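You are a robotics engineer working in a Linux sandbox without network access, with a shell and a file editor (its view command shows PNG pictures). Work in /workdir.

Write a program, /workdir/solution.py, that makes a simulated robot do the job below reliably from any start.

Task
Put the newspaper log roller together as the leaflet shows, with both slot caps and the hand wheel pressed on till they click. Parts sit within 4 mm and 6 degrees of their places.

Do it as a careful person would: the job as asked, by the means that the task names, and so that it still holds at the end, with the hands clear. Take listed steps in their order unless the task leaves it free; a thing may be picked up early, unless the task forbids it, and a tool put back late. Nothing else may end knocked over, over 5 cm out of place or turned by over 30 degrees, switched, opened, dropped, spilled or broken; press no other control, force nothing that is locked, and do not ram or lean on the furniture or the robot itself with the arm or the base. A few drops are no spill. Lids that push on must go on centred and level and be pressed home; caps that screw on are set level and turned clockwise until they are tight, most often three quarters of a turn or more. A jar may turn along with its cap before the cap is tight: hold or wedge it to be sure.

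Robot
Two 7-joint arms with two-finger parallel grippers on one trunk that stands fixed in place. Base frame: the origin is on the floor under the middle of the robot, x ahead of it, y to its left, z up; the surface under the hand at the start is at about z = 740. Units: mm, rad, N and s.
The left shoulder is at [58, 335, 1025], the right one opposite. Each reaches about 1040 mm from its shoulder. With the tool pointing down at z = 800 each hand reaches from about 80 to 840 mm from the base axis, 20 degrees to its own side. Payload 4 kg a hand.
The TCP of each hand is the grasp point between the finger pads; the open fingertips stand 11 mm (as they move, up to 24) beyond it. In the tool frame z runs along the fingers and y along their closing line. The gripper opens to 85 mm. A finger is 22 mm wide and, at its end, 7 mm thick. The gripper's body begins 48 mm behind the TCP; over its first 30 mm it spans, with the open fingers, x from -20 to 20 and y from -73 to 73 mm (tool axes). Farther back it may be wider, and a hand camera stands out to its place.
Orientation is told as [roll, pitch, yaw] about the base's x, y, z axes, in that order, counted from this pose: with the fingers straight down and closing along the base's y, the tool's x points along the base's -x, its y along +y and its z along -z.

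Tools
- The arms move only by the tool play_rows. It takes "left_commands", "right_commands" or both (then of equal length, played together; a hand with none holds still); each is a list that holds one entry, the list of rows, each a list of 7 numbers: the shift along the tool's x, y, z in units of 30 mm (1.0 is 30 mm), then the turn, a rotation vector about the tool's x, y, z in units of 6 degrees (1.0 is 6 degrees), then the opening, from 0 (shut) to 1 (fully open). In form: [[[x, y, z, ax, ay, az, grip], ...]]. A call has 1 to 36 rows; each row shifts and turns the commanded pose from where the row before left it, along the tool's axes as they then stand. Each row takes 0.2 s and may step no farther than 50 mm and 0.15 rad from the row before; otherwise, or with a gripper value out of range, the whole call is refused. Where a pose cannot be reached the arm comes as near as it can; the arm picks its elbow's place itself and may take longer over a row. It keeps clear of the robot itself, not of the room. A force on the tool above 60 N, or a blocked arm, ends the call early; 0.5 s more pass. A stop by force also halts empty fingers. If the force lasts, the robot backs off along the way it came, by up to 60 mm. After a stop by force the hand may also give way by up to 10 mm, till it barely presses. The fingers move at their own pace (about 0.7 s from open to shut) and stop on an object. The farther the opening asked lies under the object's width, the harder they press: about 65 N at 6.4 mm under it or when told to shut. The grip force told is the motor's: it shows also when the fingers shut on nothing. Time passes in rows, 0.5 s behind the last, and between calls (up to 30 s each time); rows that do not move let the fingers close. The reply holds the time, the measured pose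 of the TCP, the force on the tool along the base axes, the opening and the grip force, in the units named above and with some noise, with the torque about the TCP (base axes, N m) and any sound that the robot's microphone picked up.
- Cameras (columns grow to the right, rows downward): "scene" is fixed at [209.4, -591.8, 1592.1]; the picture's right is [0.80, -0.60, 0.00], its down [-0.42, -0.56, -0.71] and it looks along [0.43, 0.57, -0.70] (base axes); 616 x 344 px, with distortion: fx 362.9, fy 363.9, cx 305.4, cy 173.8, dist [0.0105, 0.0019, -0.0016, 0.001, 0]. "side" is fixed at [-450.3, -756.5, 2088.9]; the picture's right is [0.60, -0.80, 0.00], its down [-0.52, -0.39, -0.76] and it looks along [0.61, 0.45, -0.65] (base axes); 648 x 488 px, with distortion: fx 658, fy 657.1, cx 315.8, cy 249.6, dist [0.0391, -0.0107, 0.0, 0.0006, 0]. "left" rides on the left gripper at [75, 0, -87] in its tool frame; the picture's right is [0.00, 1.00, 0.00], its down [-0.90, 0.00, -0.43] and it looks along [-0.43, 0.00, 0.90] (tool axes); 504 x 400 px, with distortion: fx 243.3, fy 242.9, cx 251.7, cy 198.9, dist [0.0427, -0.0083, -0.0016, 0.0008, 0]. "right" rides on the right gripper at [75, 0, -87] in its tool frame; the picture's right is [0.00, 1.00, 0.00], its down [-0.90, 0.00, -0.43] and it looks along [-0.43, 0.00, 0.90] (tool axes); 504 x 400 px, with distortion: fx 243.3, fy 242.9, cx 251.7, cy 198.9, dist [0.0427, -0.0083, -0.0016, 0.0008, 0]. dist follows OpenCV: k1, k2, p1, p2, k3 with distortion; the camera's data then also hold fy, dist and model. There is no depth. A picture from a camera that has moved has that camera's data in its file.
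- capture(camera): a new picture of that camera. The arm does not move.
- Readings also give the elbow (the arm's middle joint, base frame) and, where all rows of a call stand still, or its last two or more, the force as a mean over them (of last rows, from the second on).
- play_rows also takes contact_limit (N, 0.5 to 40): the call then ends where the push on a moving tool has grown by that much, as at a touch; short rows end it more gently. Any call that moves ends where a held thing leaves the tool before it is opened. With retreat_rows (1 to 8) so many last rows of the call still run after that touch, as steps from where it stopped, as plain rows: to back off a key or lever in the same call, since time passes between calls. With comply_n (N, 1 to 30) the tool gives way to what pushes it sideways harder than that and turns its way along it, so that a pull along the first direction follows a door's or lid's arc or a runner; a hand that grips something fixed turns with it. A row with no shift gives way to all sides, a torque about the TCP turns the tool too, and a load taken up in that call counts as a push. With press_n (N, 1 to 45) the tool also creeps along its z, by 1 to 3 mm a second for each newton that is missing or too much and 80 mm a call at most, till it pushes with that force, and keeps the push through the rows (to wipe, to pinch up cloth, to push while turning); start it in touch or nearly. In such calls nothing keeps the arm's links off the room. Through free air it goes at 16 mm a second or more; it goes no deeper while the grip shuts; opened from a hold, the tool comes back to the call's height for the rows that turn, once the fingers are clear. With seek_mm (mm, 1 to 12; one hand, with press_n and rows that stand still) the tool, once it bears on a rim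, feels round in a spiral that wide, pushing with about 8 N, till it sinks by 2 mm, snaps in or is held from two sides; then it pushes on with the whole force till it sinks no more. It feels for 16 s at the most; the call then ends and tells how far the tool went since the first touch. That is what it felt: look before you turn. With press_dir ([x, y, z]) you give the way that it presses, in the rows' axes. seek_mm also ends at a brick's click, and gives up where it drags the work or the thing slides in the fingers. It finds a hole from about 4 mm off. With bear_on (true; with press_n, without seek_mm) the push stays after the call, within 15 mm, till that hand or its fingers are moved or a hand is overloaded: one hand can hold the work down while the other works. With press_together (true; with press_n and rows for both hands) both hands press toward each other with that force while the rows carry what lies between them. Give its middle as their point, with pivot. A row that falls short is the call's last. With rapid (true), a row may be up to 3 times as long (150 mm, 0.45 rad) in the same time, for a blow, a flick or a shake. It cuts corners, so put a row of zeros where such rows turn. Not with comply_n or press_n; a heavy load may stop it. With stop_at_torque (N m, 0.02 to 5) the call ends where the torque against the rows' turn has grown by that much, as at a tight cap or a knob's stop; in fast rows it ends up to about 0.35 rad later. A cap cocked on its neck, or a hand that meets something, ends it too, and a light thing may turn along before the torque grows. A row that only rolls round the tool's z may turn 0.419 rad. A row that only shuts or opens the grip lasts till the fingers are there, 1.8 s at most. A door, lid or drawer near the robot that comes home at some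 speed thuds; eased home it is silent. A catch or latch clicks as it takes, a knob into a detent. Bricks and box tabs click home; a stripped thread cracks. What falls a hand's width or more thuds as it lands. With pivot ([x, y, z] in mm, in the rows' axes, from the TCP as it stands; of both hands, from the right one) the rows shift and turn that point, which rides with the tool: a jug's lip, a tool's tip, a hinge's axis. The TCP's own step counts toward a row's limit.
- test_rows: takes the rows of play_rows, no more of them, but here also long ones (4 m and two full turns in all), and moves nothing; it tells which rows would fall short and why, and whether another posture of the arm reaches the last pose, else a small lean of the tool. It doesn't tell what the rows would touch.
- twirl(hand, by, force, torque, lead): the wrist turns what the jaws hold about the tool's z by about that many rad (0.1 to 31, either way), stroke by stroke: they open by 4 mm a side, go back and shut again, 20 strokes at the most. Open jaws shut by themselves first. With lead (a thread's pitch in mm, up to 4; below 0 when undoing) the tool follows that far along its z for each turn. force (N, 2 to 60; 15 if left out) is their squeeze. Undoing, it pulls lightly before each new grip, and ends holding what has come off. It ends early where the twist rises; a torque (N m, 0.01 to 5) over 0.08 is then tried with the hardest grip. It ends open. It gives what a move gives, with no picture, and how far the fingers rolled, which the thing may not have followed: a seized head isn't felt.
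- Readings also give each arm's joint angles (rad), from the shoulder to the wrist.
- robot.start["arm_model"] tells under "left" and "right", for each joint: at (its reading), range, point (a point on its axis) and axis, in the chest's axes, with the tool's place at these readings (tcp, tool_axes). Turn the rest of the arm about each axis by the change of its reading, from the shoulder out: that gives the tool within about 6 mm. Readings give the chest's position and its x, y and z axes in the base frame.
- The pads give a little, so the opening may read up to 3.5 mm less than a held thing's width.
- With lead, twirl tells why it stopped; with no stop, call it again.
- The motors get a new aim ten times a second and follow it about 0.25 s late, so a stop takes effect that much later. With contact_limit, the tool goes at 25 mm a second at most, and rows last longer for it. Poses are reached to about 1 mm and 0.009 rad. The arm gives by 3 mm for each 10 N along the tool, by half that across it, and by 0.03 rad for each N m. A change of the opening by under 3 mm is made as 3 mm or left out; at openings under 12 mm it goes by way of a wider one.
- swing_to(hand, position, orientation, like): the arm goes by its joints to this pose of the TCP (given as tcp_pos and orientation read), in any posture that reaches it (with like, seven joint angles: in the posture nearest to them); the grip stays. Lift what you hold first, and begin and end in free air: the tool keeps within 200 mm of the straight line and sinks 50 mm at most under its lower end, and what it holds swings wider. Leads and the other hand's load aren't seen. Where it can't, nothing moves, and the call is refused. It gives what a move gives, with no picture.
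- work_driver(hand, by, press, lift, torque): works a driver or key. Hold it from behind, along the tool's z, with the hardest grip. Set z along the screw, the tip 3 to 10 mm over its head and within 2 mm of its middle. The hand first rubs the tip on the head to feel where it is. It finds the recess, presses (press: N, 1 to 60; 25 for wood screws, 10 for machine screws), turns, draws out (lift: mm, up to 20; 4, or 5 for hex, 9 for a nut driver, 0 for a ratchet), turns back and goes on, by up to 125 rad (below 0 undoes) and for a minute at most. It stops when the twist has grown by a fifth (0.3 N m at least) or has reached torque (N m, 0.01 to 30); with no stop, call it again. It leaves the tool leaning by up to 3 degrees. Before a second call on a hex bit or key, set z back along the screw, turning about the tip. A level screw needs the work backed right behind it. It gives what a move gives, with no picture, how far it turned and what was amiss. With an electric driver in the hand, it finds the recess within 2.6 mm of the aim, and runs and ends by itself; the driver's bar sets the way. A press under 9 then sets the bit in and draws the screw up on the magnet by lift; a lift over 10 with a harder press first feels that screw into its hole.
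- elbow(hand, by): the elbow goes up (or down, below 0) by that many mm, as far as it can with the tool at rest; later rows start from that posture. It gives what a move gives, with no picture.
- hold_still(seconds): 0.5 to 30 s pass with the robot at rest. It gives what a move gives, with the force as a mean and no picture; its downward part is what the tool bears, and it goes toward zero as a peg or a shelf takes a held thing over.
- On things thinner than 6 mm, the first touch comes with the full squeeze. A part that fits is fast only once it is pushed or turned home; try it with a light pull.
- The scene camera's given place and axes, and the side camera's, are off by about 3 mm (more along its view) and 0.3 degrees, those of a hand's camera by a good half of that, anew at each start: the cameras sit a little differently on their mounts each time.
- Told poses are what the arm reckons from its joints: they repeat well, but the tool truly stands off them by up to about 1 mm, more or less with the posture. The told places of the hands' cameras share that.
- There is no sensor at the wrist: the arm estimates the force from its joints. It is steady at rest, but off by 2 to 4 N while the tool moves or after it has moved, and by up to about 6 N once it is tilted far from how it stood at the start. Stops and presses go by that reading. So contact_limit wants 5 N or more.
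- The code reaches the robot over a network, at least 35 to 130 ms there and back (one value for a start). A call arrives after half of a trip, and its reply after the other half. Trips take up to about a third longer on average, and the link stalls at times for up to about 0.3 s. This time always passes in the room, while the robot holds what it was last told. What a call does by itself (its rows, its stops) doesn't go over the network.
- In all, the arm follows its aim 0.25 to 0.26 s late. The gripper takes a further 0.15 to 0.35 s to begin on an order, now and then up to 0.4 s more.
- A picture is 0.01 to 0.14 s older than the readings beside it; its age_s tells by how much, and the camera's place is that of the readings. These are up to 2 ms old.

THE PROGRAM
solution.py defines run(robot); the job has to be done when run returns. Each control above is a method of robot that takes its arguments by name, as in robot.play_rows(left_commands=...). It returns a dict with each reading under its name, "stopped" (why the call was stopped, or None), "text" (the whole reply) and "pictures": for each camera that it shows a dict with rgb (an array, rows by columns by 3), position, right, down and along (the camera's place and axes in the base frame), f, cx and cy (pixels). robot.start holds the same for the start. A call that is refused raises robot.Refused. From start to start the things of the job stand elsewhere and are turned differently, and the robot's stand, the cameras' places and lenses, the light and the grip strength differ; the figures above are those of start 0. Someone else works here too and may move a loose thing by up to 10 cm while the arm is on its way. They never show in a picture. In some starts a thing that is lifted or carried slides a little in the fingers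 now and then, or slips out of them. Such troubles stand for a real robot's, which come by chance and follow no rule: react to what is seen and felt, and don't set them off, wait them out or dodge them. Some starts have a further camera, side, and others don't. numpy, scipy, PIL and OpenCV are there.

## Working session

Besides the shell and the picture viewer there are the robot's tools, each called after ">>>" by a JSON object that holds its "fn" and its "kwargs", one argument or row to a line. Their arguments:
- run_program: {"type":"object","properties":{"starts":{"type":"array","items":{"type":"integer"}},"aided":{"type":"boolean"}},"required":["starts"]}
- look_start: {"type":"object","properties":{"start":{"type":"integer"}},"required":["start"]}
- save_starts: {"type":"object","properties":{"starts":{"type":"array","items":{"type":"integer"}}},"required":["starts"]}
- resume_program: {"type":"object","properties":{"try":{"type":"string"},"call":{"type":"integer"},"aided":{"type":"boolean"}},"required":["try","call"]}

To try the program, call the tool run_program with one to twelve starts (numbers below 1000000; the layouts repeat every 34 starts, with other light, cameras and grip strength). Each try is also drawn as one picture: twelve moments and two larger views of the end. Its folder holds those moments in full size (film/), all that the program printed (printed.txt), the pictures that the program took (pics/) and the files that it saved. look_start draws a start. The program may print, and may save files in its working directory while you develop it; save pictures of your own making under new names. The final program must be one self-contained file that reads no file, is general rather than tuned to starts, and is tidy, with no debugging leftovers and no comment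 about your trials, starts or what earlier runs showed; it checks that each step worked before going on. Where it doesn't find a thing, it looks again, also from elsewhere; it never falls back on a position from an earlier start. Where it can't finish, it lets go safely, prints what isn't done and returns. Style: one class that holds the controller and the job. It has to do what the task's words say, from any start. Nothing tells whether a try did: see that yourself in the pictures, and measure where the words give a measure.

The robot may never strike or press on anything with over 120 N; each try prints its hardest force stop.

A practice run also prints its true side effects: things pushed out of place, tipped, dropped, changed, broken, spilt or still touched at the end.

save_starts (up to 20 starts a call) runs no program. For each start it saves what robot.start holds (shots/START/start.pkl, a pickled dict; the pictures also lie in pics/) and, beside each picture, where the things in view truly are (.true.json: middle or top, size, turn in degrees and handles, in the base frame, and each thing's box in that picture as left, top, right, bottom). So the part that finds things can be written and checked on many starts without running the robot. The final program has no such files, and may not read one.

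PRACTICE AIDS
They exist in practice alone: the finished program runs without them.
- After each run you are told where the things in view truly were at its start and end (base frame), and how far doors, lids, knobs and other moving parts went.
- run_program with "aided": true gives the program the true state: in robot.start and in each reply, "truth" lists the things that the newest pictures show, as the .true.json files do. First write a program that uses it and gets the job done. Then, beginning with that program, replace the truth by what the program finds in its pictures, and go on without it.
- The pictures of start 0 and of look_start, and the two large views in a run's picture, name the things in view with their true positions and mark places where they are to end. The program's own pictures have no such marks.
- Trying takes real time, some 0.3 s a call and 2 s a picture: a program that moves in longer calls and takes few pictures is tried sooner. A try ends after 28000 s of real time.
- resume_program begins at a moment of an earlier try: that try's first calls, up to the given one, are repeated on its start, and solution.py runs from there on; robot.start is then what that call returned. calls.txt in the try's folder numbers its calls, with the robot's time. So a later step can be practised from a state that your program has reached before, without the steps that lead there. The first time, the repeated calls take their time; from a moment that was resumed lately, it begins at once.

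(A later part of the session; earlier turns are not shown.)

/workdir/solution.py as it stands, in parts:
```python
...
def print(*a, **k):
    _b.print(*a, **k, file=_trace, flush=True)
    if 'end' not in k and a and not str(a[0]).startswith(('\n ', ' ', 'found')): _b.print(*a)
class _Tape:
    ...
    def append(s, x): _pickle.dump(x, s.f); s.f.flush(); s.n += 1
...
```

>>> {"fn": "run_program", "kwargs": {
  "starts": [172,194,196,200,207,208,209,210,211,212],
  "aided": true
}}

```text
start 172: the program ran to its end; ended at 813 s after 448 calls; force stops 0; side effects: none; picture: runs/046_start172/film.png
truly, at the start (base frame, mm): side cheek middle [786.0, 300.0, 808.0], turned -122.0 degrees; side cheek middle [758.0, 256.0, 808.0], turned -122.0 degrees; water trough middle [414.0, -5.0, 754.0], turned 116.0 degrees; feed board middle [386.0, 271.0, 746.0], turned 93.0 degrees; winding spindle middle [663.0, -295.0, 759.0], turned -85.0 degrees; pressure roller middle [655.0, -352.0, 764.0], turned -85.0 degrees; slot cap middle [693.0, 111.0, 748.0], turned -171.0 degrees; slot cap middle [518.0, 313.0, 748.0], turned -165.0 degrees; hand wheel middle [685.0, -514.0, 772.0], turned -33.0 degrees; shaft rest middle [653.0, -324.0, 752.0], turned -85.0 degrees; cheek holder middle [772.0, 278.0, 753.0], turned -122.0 degrees; wheel rest middle [681.0, -520.0, 749.0], turned -123.0 degrees
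truly, at the end (base frame, mm): side cheek middle [640.0, 12.0, 818.0], turned 90.0 degrees; side cheek middle [640.0, -212.0, 818.0], turned -90.0 degrees; water trough middle [639.0, -100.0, 772.0], turned 90.0 degrees; feed board middle [580.0, -99.0, 809.0], turned 90.0 degrees; winding spindle middle [640.0, -113.0, 820.0], turned 180.0 degrees; pressure roller middle [639.0, -101.0, 846.0], turned 0.0 degrees; slot cap middle [640.0, -212.0, 876.0], turned -90.0 degrees; slot cap middle [640.0, 13.0, 876.0], turned -90.0 degrees; hand wheel middle [640.0, -250.0, 820.0], turned 0.0 degrees; wheel rest middle [681.0, -520.0, 749.0], turned -123.0 degrees
the side cheek has left the fingers; looking again
the side cheek has left the fingers; looking again
the hand wheel has left the fingers; looking again
The log roller is put together.
cpu 83.2 calls 449 pictures 121 MB 276

start 194: the program ran to its end; ended at 487 s after 266 calls; force stops 0; side effects: none; picture: runs/046_start194/film.png
truly, at the start (base frame, mm): side cheek middle [663.0, 398.0, 808.0], turned -118.0 degrees; side cheek middle [639.0, 352.0, 808.0], turned -118.0 degrees; water trough middle [486.0, 248.0, 754.0], turned -2.0 degrees; feed board middle [619.0, 540.0, 746.0], turned -159.0 degrees; winding spindle middle [616.0, -226.0, 759.0], turned -81.0 degrees; pressure roller middle [612.0, -283.0, 764.0], turned -81.0 degrees; slot cap middle [854.0, 366.0, 748.0], turned 102.0 degrees; slot cap middle [740.0, 276.0, 748.0], turned -123.0 degrees; hand wheel middle [570.0, -378.0, 772.0], turned -24.0 degrees; shaft rest middle [608.0, -256.0, 752.0], turned -81.0 degrees; cheek holder middle [651.0, 375.0, 753.0], turned -118.0 degrees; wheel rest middle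 [567.0, -384.0, 749.0], turned -114.0 degrees
truly, at the end (base frame, mm): side cheek middle [640.0, 112.0, 818.0], turned -90.0 degrees; side cheek middle [640.0, -112.0, 818.0], turned -90.0 degrees; water trough middle [640.0, 1.0, 772.0], turned -90.0 degrees; feed board middle [580.0, 0.0, 809.0], turned 90.0 degrees; winding spindle middle [639.0, -14.0, 820.0], turned 180.0 degrees; pressure roller middle [639.0, 0.0, 846.0], turned 0.0 degrees; slot cap middle [640.0, 112.0, 876.0], turned 90.0 degrees; slot cap middle [640.0, -112.0, 876.0], turned -90.0 degrees; hand wheel middle [639.0, -151.0, 820.0], turned 0.0 degrees; wheel rest middle [567.0, -384.0, 749.0], turned -114.0 degrees; cheek holder middle [651.0, 375.0, 753.0], turned -118.0 degrees
The log roller is put together.
cpu 51.8 calls 267 pictures 59 MB 235

start 196: the program ran to its end; ended at 507 s after 276 calls; force stops 0; side effects: none; picture: runs/046_start196/film.png
truly, at the start (base frame, mm): side cheek middle [651.0, 413.0, 808.0], turned -114.0 degrees; side cheek middle [630.0, 366.0, 808.0], turned -114.0 degrees; water trough middle [761.0, 155.0, 754.0], turned 95.0 degrees; feed board middle [504.0, 392.0, 746.0], turned -86.0 degrees; winding spindle middle [643.0, -197.0, 759.0], turned -93.0 degrees; pressure roller middle [627.0, -252.0, 764.0], turned -93.0 degrees; slot cap middle [552.0, 266.0, 748.0], turned 82.0 degrees; slot cap middle [627.0, 195.0, 748.0], turned 141.0 degrees; hand wheel middle [707.0, -346.0, 772.0], turned 8.0 degrees; shaft rest middle [629.0, -224.0, 752.0], turned -93.0 degrees; wheel rest middle [708.0, -353.0, 749.0], turned -82.0 degrees; cheek holder middle [641.0, 390.0, 753.0], turned -114.0 degrees
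truly, at the end (base frame, mm): side cheek middle [640.0, 112.0, 818.0], turned -90.0 degrees; side cheek middle [640.0, -112.0, 818.0], turned -90.0 degrees; water trough middle [641.0, 1.0, 772.0], turned 90.0 degrees; feed board middle [580.0, 0.0, 809.0], turned 90.0 degrees; winding spindle middle [640.0, -14.0, 820.0], turned -180.0 degrees; pressure roller middle [640.0, -1.0, 846.0], turned 0.0 degrees; slot cap middle [640.0, 112.0, 876.0], turned 90.0 degrees; slot cap middle [640.0, -112.0, 876.0], turned 90.0 degrees; hand wheel middle [641.0, -151.0, 820.0], turned 0.0 degrees; cheek holder middle [641.0, 390.0, 753.0], turned -114.0 degrees
The log roller is put together.
cpu 58.7 calls 277 pictures 62 MB 230

start 200: the program ran to its end; ended at 595 s after 304 calls; force stops 0; side effects: none; picture: runs/046_start200/film.png
truly, at the start (base frame, mm): side cheek middle [686.0, 456.0, 808.0], turned -87.0 degrees; side cheek middle [689.0, 404.0, 808.0], turned -87.0 degrees; water trough middle [453.0, 204.0, 754.0], turned -103.0 degrees; feed board middle [519.0, 448.0, 746.0], turned 166.0 degrees; winding spindle middle [633.0, -139.0, 759.0], turned -90.0 degrees; pressure roller middle [620.0, -195.0, 764.0], turned -90.0 degrees; slot cap middle [414.0, 545.0, 748.0], turned 46.0 degrees; slot cap middle [686.0, 297.0, 748.0], turned -18.0 degrees; hand wheel middle [679.0, -303.0, 772.0], turned -21.0 degrees; cheek holder middle [687.0, 430.0, 753.0], turned -87.0 degrees; shaft rest middle [620.0, -167.0, 752.0], turned -90.0 degrees
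truly, at the end (base frame, mm): side cheek middle [640.0, 162.0, 818.0], turned -90.0 degrees; side cheek middle [640.0, -62.0, 818.0], turned -90.0 degrees; water trough middle [640.0, 51.0, 772.0], turned -90.0 degrees; feed board middle [580.0, 50.0, 809.0], turned 90.0 degrees; winding spindle middle [640.0, 36.0, 820.0], turned 180.0 degrees; pressure roller middle [640.0, 49.0, 846.0], turned 0.0 degrees; slot cap middle [640.0, 162.0, 876.0], turned 90.0 degrees; slot cap middle [640.0, -62.0, 876.0], turned -90.0 degrees; hand wheel middle [639.0, -101.0, 820.0], turned 0.0 degrees; cheek holder middle [687.0, 430.0, 753.0], turned -87.0 degrees
the water trough is no longer where it was; looking again
The log roller is put together.
cpu 66.6 calls 305 pictures 70 MB 233

start 207: the program ran to its end; ended at 511 s after 266 calls; force stops 0; side effects: none; picture: runs/046_start207/film.png
truly, at the start (base frame, mm): side cheek middle [719.0, 362.0, 808.0], turned -113.0 degrees; side cheek middle [699.0, 315.0, 808.0], turned -113.0 degrees; water trough middle [442.0, 239.0, 754.0], turned 60.0 degrees; feed board middle [572.0, 446.0, 746.0], turned 173.0 degrees; winding spindle middle [659.0, -178.0, 759.0], turned -100.0 degrees; pressure roller middle [637.0, -231.0, 764.0], turned -100.0 degrees; slot cap middle [782.0, 180.0, 748.0], turned 85.0 degrees; slot cap middle [763.0, 558.0, 748.0], turned -177.0 degrees; hand wheel middle [562.0, -330.0, 772.0], turned -27.0 degrees; shaft rest middle [642.0, -204.0, 752.0], turned -100.0 degrees; wheel rest middle [558.0, -337.0, 749.0], turned -117.0 degrees
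truly, at the end (base frame, mm): side cheek middle [640.0, 162.0, 818.0], turned -90.0 degrees; side cheek middle [640.0, -62.0, 818.0], turned -90.0 degrees; water trough middle [641.0, 51.0, 772.0], turned 90.0 degrees; feed board middle [580.0, 50.0, 809.0], turned 90.0 degrees; winding spindle middle [640.0, 36.0, 820.0], turned 180.0 degrees; pressure roller middle [640.0, 49.0, 847.0], turned 0.0 degrees; slot cap middle [640.0, -62.0, 876.0], turned 90.0 degrees; slot cap middle [640.0, 162.0, 876.0], turned 90.0 degrees; hand wheel middle [640.0, -101.0, 820.0], turned 0.0 degrees; wheel rest middle [559.0, -337.0, 749.0], turned -117.0 degrees
The log roller is put together.
cpu 53.6 calls 267 pictures 58 MB 232

start 208: the program ran to its end; ended at 540 s after 302 calls; force stops 0; side effects: none; picture: runs/046_start208/film.png
truly, at the start (base frame, mm): side cheek middle [692.0, 413.0, 808.0], turned -122.0 degrees; side cheek middle [664.0, 369.0, 808.0], turned -122.0 degrees; water trough middle [625.0, 208.0, 754.0], turned 6.0 degrees; feed board middle [756.0, 288.0, 746.0], turned 180.0 degrees; winding spindle middle [530.0, -198.0, 759.0], turned -104.0 degrees; pressure roller middle [504.0, -249.0, 764.0], turned -104.0 degrees; slot cap middle [793.0, 432.0, 748.0], turned 28.0 degrees; slot cap middle [498.0, 484.0, 748.0], turned 105.0 degrees; hand wheel middle [705.0, -405.0, 772.0], turned -17.0 degrees; shaft rest middle [510.0, -222.0, 752.0], turned -104.0 degrees; leaflet middle [883.0, -11.0, 873.0], turned -99.0 degrees; wheel rest middle [703.0, -412.0, 749.0], turned -107.0 degrees
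truly, at the end (base frame, mm): side cheek middle [640.0, 112.0, 818.0], turned -90.0 degrees; side cheek middle [640.0, -112.0, 818.0], turned -90.0 degrees; water trough middle [641.0, 0.0, 772.0], turned -90.0 degrees; feed board middle [580.0, 0.0, 809.0], turned 90.0 degrees; winding spindle middle [640.0, -14.0, 820.0], turned -180.0 degrees; pressure roller middle [640.0, 0.0, 846.0], turned 0.0 degrees; slot cap middle [640.0, -112.0, 876.0], turned 90.0 degrees; slot cap middle [640.0, 112.0, 876.0], turned 90.0 degrees; hand wheel middle [640.0, -151.0, 820.0], turned 0.0 degrees
the slot cap is no longer where it was; looking again
The log roller is put together.
cpu 55.8 calls 303 pictures 72 MB 234

start 209: the program ran to its end; ended at 470 s after 261 calls; force stops 0; side effects: none; picture: runs/046_start209/film.png
truly, at the start (base frame, mm): side cheek middle [666.0, 366.0, 808.0], turned -118.0 degrees; side cheek middle [642.0, 320.0, 808.0], turned -118.0 degrees; water trough middle [824.0, 113.0, 754.0], turned 95.0 degrees; feed board middle [543.0, 519.0, 746.0], turned -74.0 degrees; winding spindle middle [683.0, -166.0, 759.0], turned -104.0 degrees; pressure roller middle [656.0, -217.0, 764.0], turned -104.0 degrees; slot cap middle [775.0, 278.0, 748.0], turned 91.0 degrees; slot cap middle [482.0, 157.0, 748.0], turned -40.0 degrees; hand wheel middle [619.0, -325.0, 772.0], turned -24.0 degrees; shaft rest middle [663.0, -190.0, 752.0], turned -104.0 degrees; wheel rest middle [616.0, -331.0, 749.0], turned -114.0 degrees; cheek holder middle [654.0, 343.0, 753.0], turned -118.0 degrees
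truly, at the end (base frame, mm): side cheek middle [690.0, 162.0, 818.0], turned -90.0 degrees; side cheek middle [690.0, -62.0, 818.0], turned -90.0 degrees; water trough middle [689.0, 51.0, 772.0], turned 90.0 degrees; feed board middle [630.0, 50.0, 809.0], turned 90.0 degrees; winding spindle middle [690.0, 37.0, 820.0], turned 180.0 degrees; pressure roller middle [690.0, 51.0, 847.0], turned 0.0 degrees; slot cap middle [690.0, 162.0, 876.0], turned 90.0 degrees; slot cap middle [690.0, -62.0, 876.0], turned -90.0 degrees; hand wheel middle [689.0, -100.0, 820.0], turned 0.0 degrees
The log roller is put together.
cpu 56.5 calls 262 pictures 59 MB 231

start 210: the program ran to its end; ended at 855 s after 437 calls; force stops 0; side effects: none; picture: runs/046_start210/film.png
truly, at the start (base frame, mm): side cheek middle [609.0, 444.0, 808.0], turned -88.0 degrees; side cheek middle [611.0, 392.0, 808.0], turned -88.0 degrees; water trough middle [682.0, 227.0, 754.0], turned 6.0 degrees; feed board middle [667.0, 300.0, 746.0], turned 0.0 degrees; winding spindle middle [606.0, -215.0, 759.0], turned -96.0 degrees; pressure roller middle [587.0, -270.0, 764.0], turned -96.0 degrees; slot cap middle [499.0, 256.0, 748.0], turned 9.0 degrees; slot cap middle [388.0, 382.0, 748.0], turned 122.0 degrees; hand wheel middle [678.0, -374.0, 772.0], turned 8.0 degrees; cheek holder middle [610.0, 418.0, 753.0], turned -88.0 degrees; shaft rest middle [590.0, -242.0, 752.0], turned -96.0 degrees
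truly, at the end (base frame, mm): side cheek middle [640.0, 112.0, 818.0], turned -90.0 degrees; side cheek middle [640.0, -112.0, 818.0], turned -90.0 degrees; water trough middle [640.0, 0.0, 772.0], turned -90.0 degrees; feed board middle [580.0, 0.0, 809.0], turned -90.0 degrees; winding spindle middle [640.0, -14.0, 820.0], turned -180.0 degrees; pressure roller middle [640.0, 0.0, 846.0], turned 0.0 degrees; slot cap middle [640.0, -112.0, 876.0], turned -90.0 degrees; slot cap middle [640.0, 112.0, 876.0], turned 90.0 degrees; hand wheel middle [641.0, -151.0, 820.0], turned 0.0 degrees; cheek holder middle [610.0, 418.0, 753.0], turned -88.0 degrees
the water trough is no longer where it was; looking again
the pressure roller has left the fingers; looking again
The log roller is put together.
cpu 117.8 calls 438 pictures 119 MB 286

start 211: the program ran to its end; ended at 445 s after 254 calls; force stops 0; side effects: none; picture: runs/046_start211/film.png
truly, at the start (base frame, mm): side cheek middle [769.0, 529.0, 808.0], turned -102.0 degrees; side cheek middle [759.0, 478.0, 808.0], turned -102.0 degrees; water trough middle [553.0, 284.0, 754.0], turned -175.0 degrees; feed board middle [656.0, 392.0, 746.0], turned -6.0 degrees; winding spindle middle [549.0, -113.0, 759.0], turned -81.0 degrees; pressure roller middle [545.0, -170.0, 764.0], turned -81.0 degrees; slot cap middle [603.0, 487.0, 748.0], turned -134.0 degrees; slot cap middle [626.0, 608.0, 748.0], turned 111.0 degrees; hand wheel middle [529.0, -305.0, 772.0], turned 28.0 degrees; cheek holder middle [764.0, 504.0, 753.0], turned -102.0 degrees; shaft rest middle [541.0, -143.0, 752.0], turned -81.0 degrees
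truly, at the end (base frame, mm): side cheek middle [640.0, 212.0, 818.0], turned -90.0 degrees; side cheek middle [640.0, -12.0, 818.0], turned -90.0 degrees; water trough middle [640.0, 100.0, 772.0], turned 90.0 degrees; feed board middle [580.0, 100.0, 809.0], turned -90.0 degrees; winding spindle middle [640.0, 86.0, 820.0], turned 180.0 degrees; pressure roller middle [640.0, 100.0, 846.0], turned 180.0 degrees; slot cap middle [640.0, -12.0, 876.0], turned -90.0 degrees; slot cap middle [640.0, 212.0, 876.0], turned 90.0 degrees; hand wheel middle [640.0, -51.0, 820.0], turned 0.0 degrees; wheel rest middle [533.0, -311.0, 749.0], turned -62.0 degrees
The log roller is put together.
cpu 51.7 calls 255 pictures 57 MB 231

start 212: the program ran to its end; ended at 485 s after 260 calls; force stops 0; side effects: none; picture: runs/046_start212/film.png
truly, at the start (base frame, mm): side cheek middle [646.0, 525.0, 808.0], turned -86.0 degrees; side cheek middle [649.0, 473.0, 808.0], turned -86.0 degrees; water trough middle [458.0, 279.0, 754.0], turned -150.0 degrees; feed board middle [631.0, 389.0, 746.0], turned 0.0 degrees; winding spindle middle [656.0, -105.0, 759.0], turned -82.0 degrees; pressure roller middle [651.0, -162.0, 764.0], turned -82.0 degrees; slot cap middle [771.0, 318.0, 748.0], turned 19.0 degrees; slot cap middle [532.0, 530.0, 748.0], turned 81.0 degrees; hand wheel middle [551.0, -282.0, 772.0], turned -9.0 degrees; shaft rest middle [647.0, -134.0, 752.0], turned -82.0 degrees; wheel rest middle [550.0, -289.0, 749.0], turned -99.0 degrees
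truly, at the end (base frame, mm): side cheek middle [640.0, 212.0, 818.0], turned -90.0 degrees; side cheek middle [640.0, -12.0, 818.0], turned -90.0 degrees; water trough middle [641.0, 99.0, 772.0], turned 90.0 degrees; feed board middle [580.0, 100.0, 809.0], turned -90.0 degrees; winding spindle middle [640.0, 87.0, 820.0], turned 180.0 degrees; pressure roller middle [639.0, 101.0, 846.0], turned 0.0 degrees; slot cap middle [640.0, -12.0, 876.0], turned 90.0 degrees; slot cap middle [640.0, 212.0, 876.0], turned 90.0 degrees; hand wheel middle [639.0, -50.0, 820.0], turned 0.0 degrees; cheek holder middle [648.0, 499.0, 753.0], turned -86.0 degrees
The log roller is put together.
cpu 52.2 calls 261 pictures 58 MB 232
```

```bash
cd /workdir && export OMP_NUM_THREADS=1 OPENBLAS_NUM_THREADS=1; python3 dev/ev.py 046; python3 dev/build.py final; awk 'length>120' solution.py; grep -n "dbg\|truth\|open(\|pickle\|imwrite\|aided" solution.py; python3 -c "import solution"; wc solution.py; python3 - <<'E'
import ast,re
s=open('/workdir/solution.py').read(); t=ast.parse(s)
names=[]
for n in ast.walk(t):
    if isinstance(n,(ast.FunctionDef,ast.ClassDef)): names.append(n.name)
for n in t.body:
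    if isinstance(n,ast.Assign):
        names+=[x.id for tg in n.targets for x in ast.walk(tg) if isinstance(x,ast.Name)]
    if isinstance(n,(ast.Import,ast.ImportFrom)): names+=[a.asname or a.name for a in n.names]
print('unused',[n for n in names if len(re.findall(r'\b'+n+r'\b',s))<2])
for f in ast.walk(t):
    if isinstance(f,ast.FunctionDef):
        st={x.id for x in ast.walk(f) if isinstance(x,ast.Name) and isinstance(x.ctx,ast.Store)}|{a.arg for a in f.args.args}
        ld={x.id for x in ast.walk(f) if isinstance(x,ast.Name) and isinstance(x.ctx,ast.Load)}
        if st-ld-{'_','self'}: print(f.name,st-ld-{'_','self'})
E
cat src/a_geo.py src/b_parts.py
```

```text
046_start172 t=813 worst=1.7 roller [-1, -1, -1] t90 | seeks 0 pushes 3 troubles 3 
046_start194 t=487 worst=1.4 roller [-1, 0, -1] t90 | seeks 1 pushes 1 troubles 0 
046_start196 t=507 worst=1.4 trough [1, 1, 0] roller [0, -1, -1] t90 | seeks 2 pushes 2 troubles 0 
046_start200 t=595 worst=1.4 roller [0, -1, -1] t90 | seeks 0 pushes 0 troubles 1 
046_start207 t=511 worst=1.4 trough [1, 1, 0] | seeks 0 pushes 1 troubles 0 
046_start208 t=540 worst=1.0 | seeks 0 pushes 0 troubles 1 
046_start209 t=470 worst=1.4 trough [-1, 1, 0] wheel [-1, 1, 0] t90 | seeks 0 pushes 0 troubles 0 
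046_start210 t=855 worst=1.0 | seeks 1 pushes 2 troubles 2 
046_start211 t=445 worst=1.0 | seeks 0 pushes 0 troubles 0 
046_start212 t=485 worst=1.7 trough [1, -1, 0] roller [-1, 1, -1] t90 wheel [-1, 1, 0] t90 | seeks 0 pushes 0 troubles 0 
 1731 10978 87711 solution.py
unused ['__init__']
"""Puts the newspaper log roller together as its leaflet shows.

Every thing is a few convex solids. The hand cameras find it by its colour and
outline and measure it by its edges. A grasp is chosen that suits both the
place where a part lies and the place where it belongs; over that place the
part is measured again in the fingers, and then it is lowered by feel.
Units are mm, rad and N; a pose is a 4 x 4 matrix in the robot's base frame.
"""
from contextlib import suppress
from functools import lru_cache
from itertools import cycle, product
from types import SimpleNamespace as Data

import cv2
import numpy as np
from numpy.linalg import inv, norm
from scipy.spatial import ConvexHull
from scipy.spatial.transform import Rotation

TABLE = 740.0
TABLE_AREA = ((250, 1000), (-720, 720))
UP = np.array([0.0, 0.0, 1.0])
HANDS = ('left', 'right')


# Poses and solids

def pose(shift=(0, 0, 0), turn=(0, 0, 0)):
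    """The pose with this origin and this rotation vector."""
    T = np.eye(4)
    T[:3, :3] = cv2.Rodrigues(np.array(turn, float))[0]
    T[:3, 3] = shift
    return T


def turned(axis, degrees):
    return pose(turn=np.eye(3)[axis] * np.radians(degrees))


def shifted(T, shift):
    return pose(shift) @ T


def carry(T, points):
    return np.asarray(points, float) @ T[:3, :3].T + T[:3, 3]


def turn_of(T):
    return Rotation.from_matrix(T[:3, :3]).as_rotvec()


def apart(A, B):
    """The distance and the angle in degrees between two poses."""
    return norm(A[:3, 3] - B[:3, 3]), np.degrees(norm(turn_of(inv(A) @ B)))


def batches(items, size):
    return [items[first:first + size] for first in range(0, len(items), size)]


def box(xs, ys, zs):
    return np.array(list(product(xs, ys, zs)), float)


def rod(axis, centre, radius, ends, sides=24):
    angles = np.arange(sides) * 2 * np.pi / sides
    radius /= np.sqrt(np.cos(np.pi / sides))
    ring = centre + radius * np.c_[np.cos(angles), np.sin(angles)]
    return np.vstack([np.insert(ring, axis, end, axis=1) for end in ends])


def rim(outer, inner, zs, y=0):
    """Four walls round a rectangle, given by its outer and inner half sizes."""
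    return ([box((-outer[0], outer[0]), (y + s * inner[1], y + s * outer[1]), zs) for s in (1, -1)]
            + [box((s * inner[0], s * outer[0]), (y - inner[1], y + inner[1]), zs) for s in (1, -1)])


def faces(solid):
    planes = ConvexHull(solid).equations
    return planes[np.unique(planes.round(5), axis=0, return_index=True)[1]]


def edge_samples(solid, step):
    """Rows of: a point on an edge, the edge's direction, both faces' normals, a weight."""
    hull = ConvexHull(solid)
    rows = []
    for face, neighbours in enumerate(hull.neighbors):
        for k, other in enumerate(neighbours):
            first, second = hull.equations[face, :3], hull.equations[other, :3]
            if other > face and first @ second < 0.99999:
                a, b = solid[np.delete(hull.simplices[face], k)]
                length = norm(b - a)
                count = max(1, int(length / step))
                rows += [[*(a + (i + 0.5) / count * (b - a)), *((b - a) / length), *first, *second,
                          min(1, length / step)] for i in range(count)]
    return np.array(rows)


def shape(body, trim=(), holes=(), step=3.0):
    """A model from the solids that have the thing's colour, its other solids and its holes."""
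    solids = [*body, *trim]
    planes = [faces(solid) for solid in solids]
    rows = [edge_samples(hole, step) for hole in holes]
    for solid, own in zip(solids, planes):
        edges = edge_samples(solid, step)
        for other in planes:
            if other is not own:
                edges = edges[(edges[:, :3] @ other[:, :3].T + other[:, 3]).max(1) > 0.01]
        rows.append(edges)
    rows = np.vstack(rows)
    corners = np.vstack(body)
    low, high = corners.min(0), corners.max(0)
    inside = np.random.default_rng(0).uniform(low, high, (6000, 3))
    inside = inside[gap(stack(planes[:len(body)]), inside) < -0.5][:150]
    centre = (low + high) / 2
    return Data(body=body, solids=solids, planes=planes, walls=stack(planes), core=inside,
                points=rows[:, :3], along=rows[:, 3:6], normals=(rows[:, 6:9], rows[:, 9:12]),
                weight=rows[:, 12], smooth=(rows[:, 6:9] * rows[:, 9:12]).sum(1) > 0.85,
                extent=high - low, centre=centre, radius=norm(np.vstack(solids) - centre, axis=1).max())


def stack(planes):
    """The face planes of several convex solids, made ready for gap() and hidden()."""
    return Data(planes=np.vstack(planes), starts=np.cumsum([0] + [len(p) for p in planes[:-1]]))


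def walls_of(things):
    """The faces of these things, in the base frame."""
    return stack([planes @ back for thing in things for back in [inv(thing.T)] for planes in thing.shape.planes])


def gap(walls, points):
    """How far each point is at least from the solids; below zero inside one."""
    if len(points) > 2000:
        return np.concatenate([gap(walls, batch) for batch in batches(points, 2000)])
    heights = points @ walls.planes[:, :3].T + walls.planes[:, 3]
    return np.maximum.reduceat(heights, walls.starts, axis=1).min(1)


def hidden(walls, points, eye, grow):
    """Which points the solids, grown by so much, hide from the eye."""
    near = points @ walls.planes[:, :3].T + walls.planes[:, 3] - grow
    far = walls.planes[:, :3] @ eye + walls.planes[:, 3] - grow
    crossing = near / np.where(near == far, 1, near - far)
    enters = np.where(near > 0, np.where(far > 0, 2, crossing), 0)
    leaves = np.where((near <= 0) & (far > 0), crossing, 1)
    return (np.maximum.reduceat(enters, walls.starts, axis=1)
            < np.minimum.reduceat(leaves, walls.starts, axis=1)).any(1)


# The things of the job, each in the axes that it has on the finished machine:
# x away from the robot, y along the shafts to the left, z up.

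def cheek_solids():
    def prong(*levels):
        return np.vstack([box((s * inner, s * outer), (-6, 6), (z,)) for inner, outer, z in levels])
    solids = [box((-6.3, 6.3), (-6, 6), (-60, -4))]
    for s in (1, -1):
        solids += [prong((6.3, 35, -60), (6.3, 35, -4), (6.3, 19.7, 25)),
                   prong((6.3, 19.7, 25), (6.3, 19.7, 57), (7.7, 19.7, 60))]
    return solids


def base_shape():
    trim = rim((32, 95), (29, 92), (18, 23))
    for s in (1, -1):
        trim += rim((39.3, 10.3), (35.5, 6.5), (18, 38), s * 112)
        trim += [rod(2, (-60, s * 70), 8, (18, 62)), rod(2, (-60, s * 70), 4, (62, 78))]
        trim += [rod(2, (x, s * 138), 7, (18, 19), 16) for x in (-72.5, 57.5)]
    return shape([box((-85, 70), (-150, 150), (0, 18))], trim, step=4)


def leaflet_shape():
    """The leaflet's stand, known by the two large pictures at the foot of its sheet."""
    sheet = pose((-96.5, 0, 0)) @ turned(1, -63)
    pictures = ([(16, -32), (16, -163), (86, -163), (86, -32)],
                [(48, 151), (16, 79), (39, 51), (71, 69), (95, 125)])
    body = [carry(sheet, [(*corner, z) for corner in outline for z in (0, -1.5)]) for outline in pictures]
    stand = np.vstack([box((-95.5, 96.5), (-210, 210), (0,)), box((39,), (-210, 210), (264,))])
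    return shape(body, [stand], step=8)


def lie(height, turn=np.eye(4), rest=None):
    """A way to lie: the height of the thing's middle, its attitude, and the rest under it."""
    rest = rest and Data(name='rest', colour='wood', shape=shape(rest, step=20))
    return Data(T=pose((0, 0, height)) @ turn, rest=rest)


def grip(axis, width, points, bites, squeeze=85):
    """A way to hold: the closing axis, where the pads meet it, and how far the tips go past, the best first."""
    return Data(axis=axis, width=width, points=points, bites=bites, shut=max(width - squeeze, 0))


def along_y(offsets, z=0):
    return [(0, y, z) for y in sorted({*offsets, *np.negative(offsets)})]


def trough_shape():
    def outline(x, y, z):
        return np.vstack([box((-x, x), (2.5 - y, y - 2.5), (z,)), box((2.5 - x, x - 2.5), (-y, y), (z,))])
    body = np.vstack([outline(26.8, 89.8, -14), outline(27.35, 90.3, 14)])
    return shape([body], holes=[box((-25, 25), (-88, 88), (-14, 14.1))])


def barrel(radius):
    return np.vstack([rod(1, (0, 0), radius, (-103.5, 103.5)), rod(1, (0, 0), radius - 1.5, (-105, 105))])


def shaft_rest(top):
    return [box((-26, 26), (-80, 80), (0, 8))] + [box((-21, 21), (s * 66, s * 80), (8, top)) for s in (1, -1)]


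SAME = np.eye(4)
HALF_TURN = [SAME, turned(2, 180)]
ROUND = [turned(1, 15 * k) for k in range(24)]
ON_SIDE, ON_FACE, ON_BACK, UPSIDE_DOWN = turned(1, 90), turned(0, -90), turned(0, 90), turned(1, 180)

BASE = Data(name='base', colour='wood', shape=base_shape(), lies=[lie(0)], twins=[SAME])
LEAFLET = Data(name='leaflet', colour='print', shape=leaflet_shape(), lies=[lie(0)], twins=[SAME])
TROUGH = Data(
    name='water trough', colour='blue', twins=HALF_TURN, shape=trough_shape(), lies=[lie(14)],
    grips=[grip(0, 55, along_y((0, 12, 35, 70), 5), (10, 5, 0, -2.5), squeeze=5)])
CHEEK = Data(
    name='side cheek', colour='green', twins=HALF_TURN, shape=shape(cheek_solids(), step=2),
    lies=[lie(68, rest=[box((-45, 45), (-22, 22), (0, 8)), box((-42, 42), (-13, 13), (8, 26))]),
          lie(60), lie(6, ON_BACK), lie(35, ON_SIDE)],
    grips=[grip(1, 12, [(0, 0, 45)], (14, 7)), grip(0, 70, [(0, 0, -16), (0, 0, -45)], (8, 3, 0, -3)),
           grip(0, 40, [(0, 0, 40)], (8, 3, 0, -3))])
SPINDLE = Data(
    name='winding spindle', colour='steel', twins=ROUND,
    shape=shape([barrel(11), rod(1, (0, 0), 6, (105, 121)), rod(1, (0, 0), 6, (-148.5, -105))],
                [rod(1, (0, 0), 9, (-134.7, -131.4))]),
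    lies=[lie(19, rest=shaft_rest(19)), lie(11)],
    grips=[grip(0, 22, along_y((0, 10, 20, 50, 90)), (8.5, 6, 3))])
ROLLER = Data(
    name='pressure roller', colour='dark', twins=[a @ b for a in HALF_TURN for b in ROUND],
    shape=shape([barrel(16)], [rod(1, (0, 0), 6, (s * 105, s * 121.8)) for s in (1, -1)]),
    lies=[lie(24, rest=shaft_rest(24)), lie(16)],
    grips=[grip(0, 32, along_y((0, 10, 20, 50, 90)), (12, 8, 4))])
CAP = Data(
    name='slot cap', colour='dark', twins=HALF_TURN,
    shape=shape([box((-23.2, 23.2), (-9.3, 9.3), (-7.9, 7.9))], step=2),
    lies=[lie(8), lie(9.5, ON_BACK), lie(8, UPSIDE_DOWN), lie(23.5, ON_SIDE)],
    grips=[grip(1, 19, [(0, 0, 0)], (5.5, 2, -1, -4)), grip(0, 47, [(0, 0, 0)], (5.5, 2, -1, -4))])
BOARD = Data(
    name='feed board', colour='wood', twins=[a @ b for a in HALF_TURN for b in (SAME, UPSIDE_DOWN)],
    shape=shape([box((-18, 18), (-95, 95), (-6, 6))], holes=[rod(2, (0, s * 70), 4.3, (-6.1, 6.1)) for s in (1, -1)]),
    lies=[lie(6), lie(18, ON_SIDE)],
    grips=[grip(0, 36, along_y((0, 12, 30, 50, 80)), (4.3, 1)), grip(2, 12, along_y((0, 30)), (0, -8, -11))])
WHEEL = Data(
    name='hand wheel', colour='yellow', twins=ROUND,
    shape=shape([rod(1, (0, 0), 26, (-16, 1), 32), rod(1, (0, 0), 12, (1, 16))],
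                holes=[rod(1, (0, 0), 7.5, (8, 16.1))]),
    lies=[lie(32, rest=[box((-35, 35), (-42, 28), (0, 8)), box((-25, 25), (-24, 8), (8, 18))]),
          lie(16, ON_BACK), lie(16, ON_FACE), lie(26)],
    grips=[grip(0, 52, [(0, -7.5, 0)], (11, 6, 2, -1))])

SHAFTS = (SPINDLE, ROLLER)
# A board that is held by its faces is set down aslant, and then falls flat.
ASLANT = lie(16.2, turned(1, 40))
COLLAR = box((-7, 0, 7), range(-137, -128), (0,))
JOURNAL = box((0,), (-145, -142, -139, -127, -124), (0,))


def goal_for(kind, T, depth=0, way=-UP, click=0, let_go=0, stand_off=0, nooks=(), lie=None):
    """Where a part is to go, the depth and way it goes in, and how far short of it the fingers open.

    For a part that is pressed on, click is how far the fingers may go past its place.
    Nooks are poses beside the place into which the part could fall; it waits stand_off before them.
    A goal with a lie is a stopover on the table.
    """
    return Data(kind=kind, T=T, depth=depth, way=np.array(way, float), click=click, let_go=let_go,
                stand_off=stand_off, nooks=nooks, lie=lie)


STEPS = [goal_for(TROUGH, pose((0, 0, 32)), 5),
         goal_for(CHEEK, pose((0, -112, 78)), 20),
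         goal_for(CHEEK, pose((0, 112, 78)), 20),
         goal_for(SPINDLE, pose((0, 0, 80)), 69),
         goal_for(ROLLER, pose((0, 0, 107)), 47),
         goal_for(CAP, pose((0, -112, 136)), 10, click=5),
         goal_for(CAP, pose((0, 112, 136)), 10, click=5),
         goal_for(BOARD, pose((-60, 0, 69)), 15, let_go=9, stand_off=12,
                  nooks=[pose((x, 0, -33)) @ ON_SIDE for x in (15, 20)]),
         goal_for(WHEEL, pose((0, -151, 80)), 14, way=(0, 1, 0), click=10)]


def landings(goal):
    """Where and how a part may lie that has left the fingers at this goal."""
    return [(goal.T @ nook, None) for nook in (SAME, *goal.nooks)]


def thing_at(kind, T, way=None, score=1):
    """A thing of this kind in this pose, and the way it lies on the table if it does."""
    return Data(kind=kind, shape=kind.shape, T=T, way=way, score=score, views=[])


def rests_of(things):
    """The holders and rests that these things lie on."""
    return [thing_at(thing.way.rest, thing.T @ inv(thing.way.T)) for thing in things if thing.way and thing.way.rest]


# The gripper, in the tool's axes

CAMERA = np.array([75.0, 0.0, -87.0])


def tip_reach(opening):
    """How far the fingertips stand beyond the TCP."""
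    return 11 + 53.9 * (np.sqrt(1 - ((opening / 2 - 5.1) / 57) ** 2) - 0.755)


@lru_cache(None)
def gripper_shape(opening):
    """What the gripper hides from its own camera."""
    tip, half = tip_reach(opening), opening / 2
    solids = [np.vstack([box((-20, 20), (-20, 20), (-53,)), box((-38, 38), (-34, 34), (-70, -160))])]
    for s in (1, -1):
        def slab(x, ys, zs):
            return box((-x, x), s * np.array(ys), zs)
        solids += [slab(11, (half, half + 6.5), (tip - 37.5, tip)),
                   np.vstack([slab(7, (half + 6, half + 11), (tip - 7,)),
                              slab(13, (half + 2, half + 13), (tip - 40, tip - 50))]),
                   np.vstack([slab(13, (half + 2, half + 13), (tip - 50,)), slab(20, (5, 22), (-80,))]),
                   np.vstack([slab(13, (half + 10, half + 27), (tip - 45,)), slab(13, (half + 31.5,), (tip - 50,)),
                              slab(13, (25, 60 + opening / 7), (-62 - opening / 5, -90))])]
    return Data(solids=solids, planes=[faces(solid) for solid in solids])


@lru_cache(None)
def hand_points(opening):
    """Points all over the gripper, its camera and the wrist, to keep them clear of things."""
    housing = [box((-59, 105), (-20, 20), (-78, -118)), box((0, 75), (-47, 47), (-135, -160)),
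               rod(2, (0, 0), 52, (-160, -360), 8)]
    return np.vstack([*(solids := gripper_shape(opening).solids + housing),
                      *(edge_samples(solid, 7 + 13 * (np.ptp(solid) > 200))[:, :3] for solid in solids)])


def pad_shape(opening):
    """The outline of the two finger pads, by which a hand camera is calibrated."""
    tip, sides = tip_reach(opening), np.array([0.1, 7.2]) + opening / 2
    pads = shape([np.vstack([box((-11, 11), s * sides, (tip - 37.5, tip - 3.5)), box((-7.5, 7.5), s * sides, (tip,))])
                  for s in (1, -1)], step=1.5)
    pads.smooth[:] = True
    pads.weight *= pads.points[:, 2] > tip - 36
    return pads
```

```bash
cd /workdir && cat src/d_reach.py; sed -n 283,330p src/c_vision.py
```

```text
# Reaching and holding

DOWN = np.diag([-1.0, 1.0, -1.0, 1.0])
UPPER_ARM, FOREARM, WRIST = 420.7, 314.4, 309.5
OPEN = 85
SKEWS = np.array(sorted(range(-24, 25, 4), key=abs))
SKEW_TURNS = [np.array([turned(axis, skew) for skew in SKEWS]) for axis in (0, 1)]


def hand_pose(x, y, z, yaw, lean_x=0, lean_y=0):
    """The tool's pose: fingers down, turned by yaw, then leaned about the base's x and y."""
    return pose((x, y, z), (lean_x, lean_y, 0)) @ pose(turn=(0, 0, yaw)) @ DOWN


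def arm_state(shoulder, tools):
    """For tool poses: the way from shoulder to wrist, the yaw that suits the wrist best, and the twist from it."""
    arm = tools[..., :3, 3] - WRIST * tools[..., :3, 2] - shoulder
    easy = np.arctan2(arm[..., 1], arm[..., 0]) + np.pi
    yaw = np.arctan2(-tools[..., 1, 0] - tools[..., 0, 1], tools[..., 1, 1] - tools[..., 0, 0])
    return arm, easy, (yaw - easy + np.pi) % (2 * np.pi) - np.pi


def stance(shoulder, T):
    """The arguments of hand_pose() for this pose, with the yaw that the wrist can reach."""
    _, easy, twist = arm_state(shoulder, T)
    lean = np.cross(T[:3, 2], UP)
    lean *= np.arctan2(norm(lean), -T[2, 2]) / (norm(lean) + 1e-12)
    return np.r_[T[:3, 3], easy + twist, lean[:2]]


def corner(a, b, opposite):
    """The angle between two sides of a triangle."""
    return np.arccos(np.clip((a * a + b * b - opposite * opposite) / (2 * a * b), -1, 1))


def strain(shoulder, tools, most_twist=2.6):
    """How awkward these tool poses are for the arm; infinite where it cannot take them in its usual posture."""
    arm, _, twist = arm_state(shoulder, tools)
    stretch, level = norm(arm, axis=-1), norm(arm[..., :2], axis=-1)
    rise = np.arctan2(arm[..., 2], level)
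    upper, fore = rise + corner(UPPER_ARM, stretch, FOREARM), rise - corner(FOREARM, stretch, UPPER_ARM)
    outward = (arm[..., :2] * tools[..., :2, 2]).sum(-1) / level
    onward = np.cos(fore) * outward + np.sin(fore) * tools[..., 2, 2]
    inward = np.sin(fore) * outward - np.cos(fore) * tools[..., 2, 2]
    lean = np.arccos(np.clip(-tools[..., 2, 2], -1, 1))
    possible = ((stretch > 290) & (stretch < 726) & (upper < 1.42) & (inward > 0.15) & (onward > -0.39)
                & (lean < 1.15) & (np.abs(twist) < most_twist))
    return np.where(possible, (lean / 0.45) ** 2 + (twist / 2.2) ** 4 + np.maximum(stretch - 690, 0) / 50, np.inf)


def reaches(shoulder, T):
    return np.isfinite(strain(shoulder, T, np.pi))


def within_reach(shoulder, T):
    """This pose, leaned outward or inward as far as the arm needs it; unchanged if no lean helps."""
    axis = np.cross(T[:3, 3] - shoulder, UP)
    leans = np.outer(sorted(0.04 * np.arange(-15, 28), key=abs), axis / norm(axis))
    leaned = np.tile(T, (len(leans), 1, 1))
    leaned[:, :3, :3] = Rotation.from_rotvec(leans).as_matrix() @ T[:3, :3]
    return leaned[reaches(shoulder, leaned).argmax()]


def path(shoulder, poses, step, turn=0.14):
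    """The poses, at most so far apart, on the way from the first of these through all others."""
    stances = [stance(shoulder, T) for T in poses]
    for a, b in zip(stances, stances[1:]):
        count = int(max(norm((b - a)[:3]) / step, (abs(b[3] - a[3]) + norm((b - a)[4:])) / turn)) + 1
        yield from (hand_pose(*(a + (b - a) * k / count)) for k in range(1, count + 1))


def clearance(points, tools, things):
    """How near these points of the hand come to the things and the table, in any of these tool poses."""
    least = np.inf
    for tool in tools:
        placed = carry(tool, points)
        least = min(least, placed[:, 2].min() - TABLE)
        for thing in things:
            local = carry(inv(thing.T), placed)
            near = norm(local - thing.shape.centre, axis=1) < thing.shape.radius + 30
            if near.any():
                least = min(least, gap(thing.shape.walls, local[near]).min())
    return least


def route_for(shoulder, start, target, load, things):
    """That way to the target, straight or from one of its sides, on which the load passes the fewest tall things."""
    hazards = [(walls_of([thing]), corners[:, 2].min(), corners[:, 2].max() - TABLE)
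               for thing in things for corners in [carry(thing.T, np.vstack(thing.shape.solids))]]

    def risk(route):
        shadows = np.vstack([carry(T, load) for T in route]) * (1, 1, 0)
        rooms = [(top, gap(walls, shadows + UP * (foot + 4)).reshape(len(route), -1).min(1))
                 for walls, foot, top in hazards]
        near = [(2 + top / 15) * np.clip(1 - room / 50, 0, 1) for top, room in rooms]
        awkward = [1 if reaches(shoulder, within_reach(shoulder, T)) else 30 for T in route if not reaches(shoulder, T)]
        return len(route) + np.max(near, axis=0).sum() + sum(awkward)

    sides = [shifted(target, carry(turned(2, yaw), (distance, 0, 0)))
             for yaw, distance in product(range(0, 360, 45), (110, 190))]
    detours = [[], *([side] for side in sides), *([shifted(start, (side - start)[:3, 3]), side] for side in sides)]
    return min(([start, *path(shoulder, [start, *detour, target], 25)] for detour in detours), key=risk)


def way_out(start, points, things):
    """The least level shift after which these points of a hand and its load can rise freely; none if none helps."""
    for distance, yaw in [(0, 0), *product((12, 24, 36, 48), range(0, 360, 45))]:
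        aside = carry(turned(2, yaw), (distance, 0, 0))
        shifts = [aside + UP * height for height in range(8, 140, 8)] + [aside / 2 + UP * 8]
        if all(clearance(points, [shifted(start, shift)], things) > min(distance, 2) - 1 for shift in shifts):
            return aside
    return np.zeros(3)


def strokes(shoulder, part, things):
    """The ways to push a part into the open with the shut fingertips, each as a merit, a first pose and a shift."""
    fingers, outline, walls = hand_points(0), carry(part.T, part.shape.points), walls_of(things)
    middle, height = carry(part.T, part.shape.centre), outline[:, 2].max() - TABLE
    easy = arm_state(shoulder, pose(middle) @ DOWN)[1]
    for heading, twist, share in product(range(0, 360, 30), (0, -1.6, 1.6), (0.5, 0.75, 0.88)):
        shift = carry(turned(2, heading), (55, 0, 0))
        rooms = [gap(walls, outline + shift * k / 4).min() for k in range(5)]
        tool = within_reach(shoulder, hand_pose(*(middle - shift), easy + twist))
        tips = carry(tool, fingers[fingers[:, 2] > 0])
        into = (*middle[:2], TABLE + share * height) - tips[tips[:, 2] < tips[:, 2].min() + 1.5].mean(0)
        behind = next(place for place in into - np.outer(np.arange(200) / 40, shift)
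                      if gap(walls_of([part]), tips + place).min() > 1)
        poses = np.array([shifted(tool, behind + step) for step in (UP * 50, UP * 20, 0, shift / 2, shift)])
        if (min(rooms) > min(rooms[0], 10) - 1 and reaches(shoulder, poses).all()
                and clearance(fingers, poses, things) > 1):
            yield min(rooms[-1], 40) - norm(middle + shift - shoulder) / 5 - 20 * share, poses[2], shift


def grasps(kind, hold):
    """The tool's poses in a part's axes for this way to hold it, square and askew, each with a cost.

    A grasp is watched if the hand's camera sees the part's end.
    """
    across, outline = np.eye(3)[hold.axis], np.vstack(kind.shape.body[:1] if kind is SPINDLE else kind.shape.body)
    poses, costs, watched = [], [], []
    for point, (rank, bite), side, angle in product(hold.points, enumerate(hold.bites), (1, -1), range(0, 360, 6)):
        z = turned(hold.axis, angle)[:3, :3] @ np.roll(across, 1)
        T = pose(z * (bite - tip_reach(hold.width)))
        T[:3, :3] = np.column_stack([np.cross(side * across, z), side * across, z])
        poses.append(shifted(SKEW_TURNS[hold.axis != 1] @ T, point))
        costs.append(rank + abs(point[1]) / 30 + (hold is not kind.grips[0]))
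        corners = carry(inv(poses[-1][0]), outline) - CAMERA
        watched.append((corners[:, 0] < 0.16 * corners[:, 2]).all())
    return Data(hold=hold, T=np.array(poses), cost=np.array(costs), watched=np.array(watched))


def effort(shoulder, width, tools, shift):
    """The strain of gripping in these poses and of moving on by the shift; infinite where the table is in the way."""
    result = np.maximum(strain(shoulder, tools), strain(shoulder, shifted(tools, shift)))
    points = hand_points(width)
    possible = tools[np.isfinite(result)]
    lowest = (possible[:, 2, :3] @ points[ConvexHull(points).vertices].T).min(1) + possible[:, 2, 3]
    result[np.isfinite(result)] += np.where(lowest > TABLE + 1.5, 0, np.inf)
    return result


def plans(shoulders, ways, part, goal):
    """The grasps with which an arm reaches both the part and its goal, each with its easiest poses at both ends.

    A part that is not in a holder may be taken with the pads a little askew; it mostly rights itself between them.
    """
    twins = np.array(part.kind.twins)
    count = 1 if part.way and part.way.rest else len(SKEWS)
    skew_costs = (SKEWS[:count] / 5) ** 2
    for way, hand in product(ways, HANDS):
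        for batch in batches(np.flatnonzero(way.watched | bool(goal.lie)), 100):
            shoulder, width = shoulders[hand], way.hold.width
            ends = effort(shoulder, width, goal.T @ twins @ way.T[batch, :1], -goal.way * (goal.depth + 7))
            batch, ends = (values[np.isfinite(ends.min(1))] for values in (batch, ends))
            starts = effort(shoulder, width, part.T @ twins[:, None] @ way.T[batch, None, :count], UP * 25) + skew_costs
            for k, start, end in zip(batch, starts, ends):
                if np.isfinite(least := way.cost[k] + start.min() + end.min() + apart(part.T, goal.T)[0] / 100):
                    yield Data(hand=hand, shoulder=shoulder, part=part, goal=goal, hold=way.hold, skewed=way.T[k],
                               cost=least, starts=start - start.min(), ends=end - end.min())


def completed(plan, things, openings):
    """Gives the plan its easiest poses in which the hand touches nothing else; None if there are none.

    For each pose that was tried on the part, openings keeps how wide the fingers can be there.
    """
    width, goal, twins = plan.hold.width, plan.goal, plan.part.kind.twins
    others = [thing for thing in things if thing is not plan.part]
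    rise = [UP * height for height in (0, 12, 30, 60)]

    def free(opening, tool, shifts, obstacles, margin):
        return all(clearance(hand_points(opening), [shifted(tool, shift)], obstacles) > margin for shift in shifts)

    def widest(tool):
        if tool.tobytes() not in openings:
            sizes = np.minimum(width + np.array([26, 18, 12]), OPEN).tolist() * free(width, tool, rise[:1], others, 1.5)
            openings[tool.tobytes()] = next((size for size in sizes if free(size, tool, rise, things, 2)), None)
        return openings[tool.tobytes()]

    def arrives(twin, grasp):
        tool = shifted(goal.T @ twin @ grasp, UP * goal.let_go)
        shifts = rise + [-goal.way * (goal.depth + 7)]
        return reaches(plan.shoulder, tool) and free(width + 5, tool, shifts, others, 1.5)

    def cheapest(costs, count):
        order = np.column_stack(np.unravel_index(np.argsort(costs, axis=None)[:count], costs.shape))
        return [(costs[tuple(index)], *index) for index in order if costs[tuple(index)] < np.inf]

    for first, turn, skew in cheapest(plan.starts, 30):
        plan.take = twins[turn] @ plan.skewed[skew]
        if opening := widest(plan.part.T @ plan.take):
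            options = plan.skewed[sorted({0, skew})]
            for second, turn in cheapest(plan.ends, 4):
                if all(arrives(twins[turn], grasp) for grasp in options):
                    plan.twin, plan.opening, plan.gripped = twins[turn], opening, list(inv(options))
                    plan.cost += first + second
                    return plan
            break
    return None


def easiest(options, things, openings):
    """The completed plan of the least cost among these, or None."""
    best = None
    for plan in sorted(options, key=lambda option: option.cost)[:2000]:
        if best and plan.cost >= best.cost:
            break
        if completed(plan, things, openings) and (best is None or plan.cost < best.cost):
            best = plan
    return best
    """Rough poses in which a thing of this kind, in one of these lies, would explain a patch of its colour."""
    signs = colour_map(view, kind, others)
    patches = cv2.morphologyEx((signs > 0).astype(np.uint8), cv2.MORPH_OPEN, np.ones((3, 3)))
    _, _, stats, middles = cv2.connectedComponentsWithStats(cv2.dilate(patches, np.ones((3, 3))))
    margin = 400
    signs = np.pad(signs, margin)
    step = np.clip(30 * np.median(kind.shape.extent) / kind.shape.extent.max(), 4, 12)
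    both_ways = any(apart(twin, HALF_TURN[1])[1] < 1 for twin in kind.twins)
    result = []
    for (*_, width, height, area), middle in zip(stats[1:], middles[1:]):
        for way in lies:
            spot = on_level(view, middle, TABLE + carry(way.T, kind.shape.centre)[2])
            if not all(low < c < high for c, (low, high) in zip(spot, TABLE_AREA)):
                continue
            for yaw in np.arange(0, 180 if both_ways and abs(way.T[2, 2]) > 0.5 else 360, step):
                T = turned(2, yaw) @ way.T
                T[:3, 3] = spot - T[:3, :3] @ kind.shape.centre
                weights, origin = template(view, kind.shape, T)
                if area < 0.15 * (weights > 0).sum() or max(weights.shape) > margin:
                    break
                slack = np.minimum(np.abs([width, height] - np.array(weights.shape[::-1])) // 2 + 12, 100)
                x, y = np.maximum(origin - slack + margin, 0)
                window = signs[y:y + weights.shape[0] + 2 * slack[1], x:x + weights.shape[1] + 2 * slack[0]]
                _, score, _, at = cv2.minMaxLoc(cv2.matchTemplate(window, weights, cv2.TM_CCORR))
                if score > 0.3:
                    pixel = project(view, spot[None])[0] + np.add(at, (x, y)) - margin - origin
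                    T[:3, 3] += on_level(view, pixel, spot[2]) - spot
                    result.append(thing_at(kind, T, way, score))
    return result


def mismatch(kind, A, B):
    """The distance and the least angle between two poses of a thing, counting its look-alike attitudes."""
    relative = A[:3, :3].T @ B[:3, :3]
    best = max(np.trace(relative @ twin[:3, :3]) for twin in kind.twins)
    return norm(A[:3, 3] - B[:3, 3]), np.degrees(np.arccos(np.clip((best - 1) / 2, -1, 1)))


def in_place(part, T, slack=3.3):
    return np.less(mismatch(part.kind, part.T, T), (slack, 5)).all()


def fitted(guess, views, others):
    """Fits a rough pose to these views and notes its score; a thing that leans on something keeps the views."""
    others = others + rests_of([guess])
    fit([(view, guess) for view in views], [lying(guess)], others, 10)
    proof = evidence(guess, views, others)
    guess.score = proof.score * proof.seen / (proof.seen + 0.2) * (1 if guess.way is guess.kind.lies[0] else 0.85)
```

```bash
cd /workdir && cp solution.py /tmp/final_2.py && md5sum solution.py && tail -32 solution.py
```

```text
edd841c48e9554f7d1586b475813de5b  solution.py
            if len(self.machine) > done:
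                return
        raise RuntimeError(f'the {goal.kind.name} could not be fitted')

    def stand_down(self):
        """Leaves both hands empty and clear of everything."""
        try:
            self.let_go()
            self.park()
        except (RuntimeError, self.robot.Refused):
            self.jaws(OPEN)
            self.move(shifted(self.tool(), UP * 100), contact_limit=20)

    def run(self):
        try:
            self.take_stock()
            base = self.machine[0].T
            goals = [Data(**{**vars(step), 'T': base @ step.T, 'way': base[:3, :3] @ step.way}) for step in STEPS]
            for goal in goals:
                self.fit_part(goal)
            *_, right_cap, left_cap, _, wheel = goals
            for cap in (right_cap, left_cap):
                self.true_up(cap, wheel.way, 0)
            print('The log roller is put together.')
        except Exception as trouble:
            left = [f'fitting the {step.kind.name}' for step in STEPS[max(len(self.machine) - 1, 0):]]
            print(f'Stopped: {trouble}. Not done: {", ".join(left or ["setting the cheeks upright"])}.')
        self.stand_down()


def run(robot):
    Assembler(robot).run()
```

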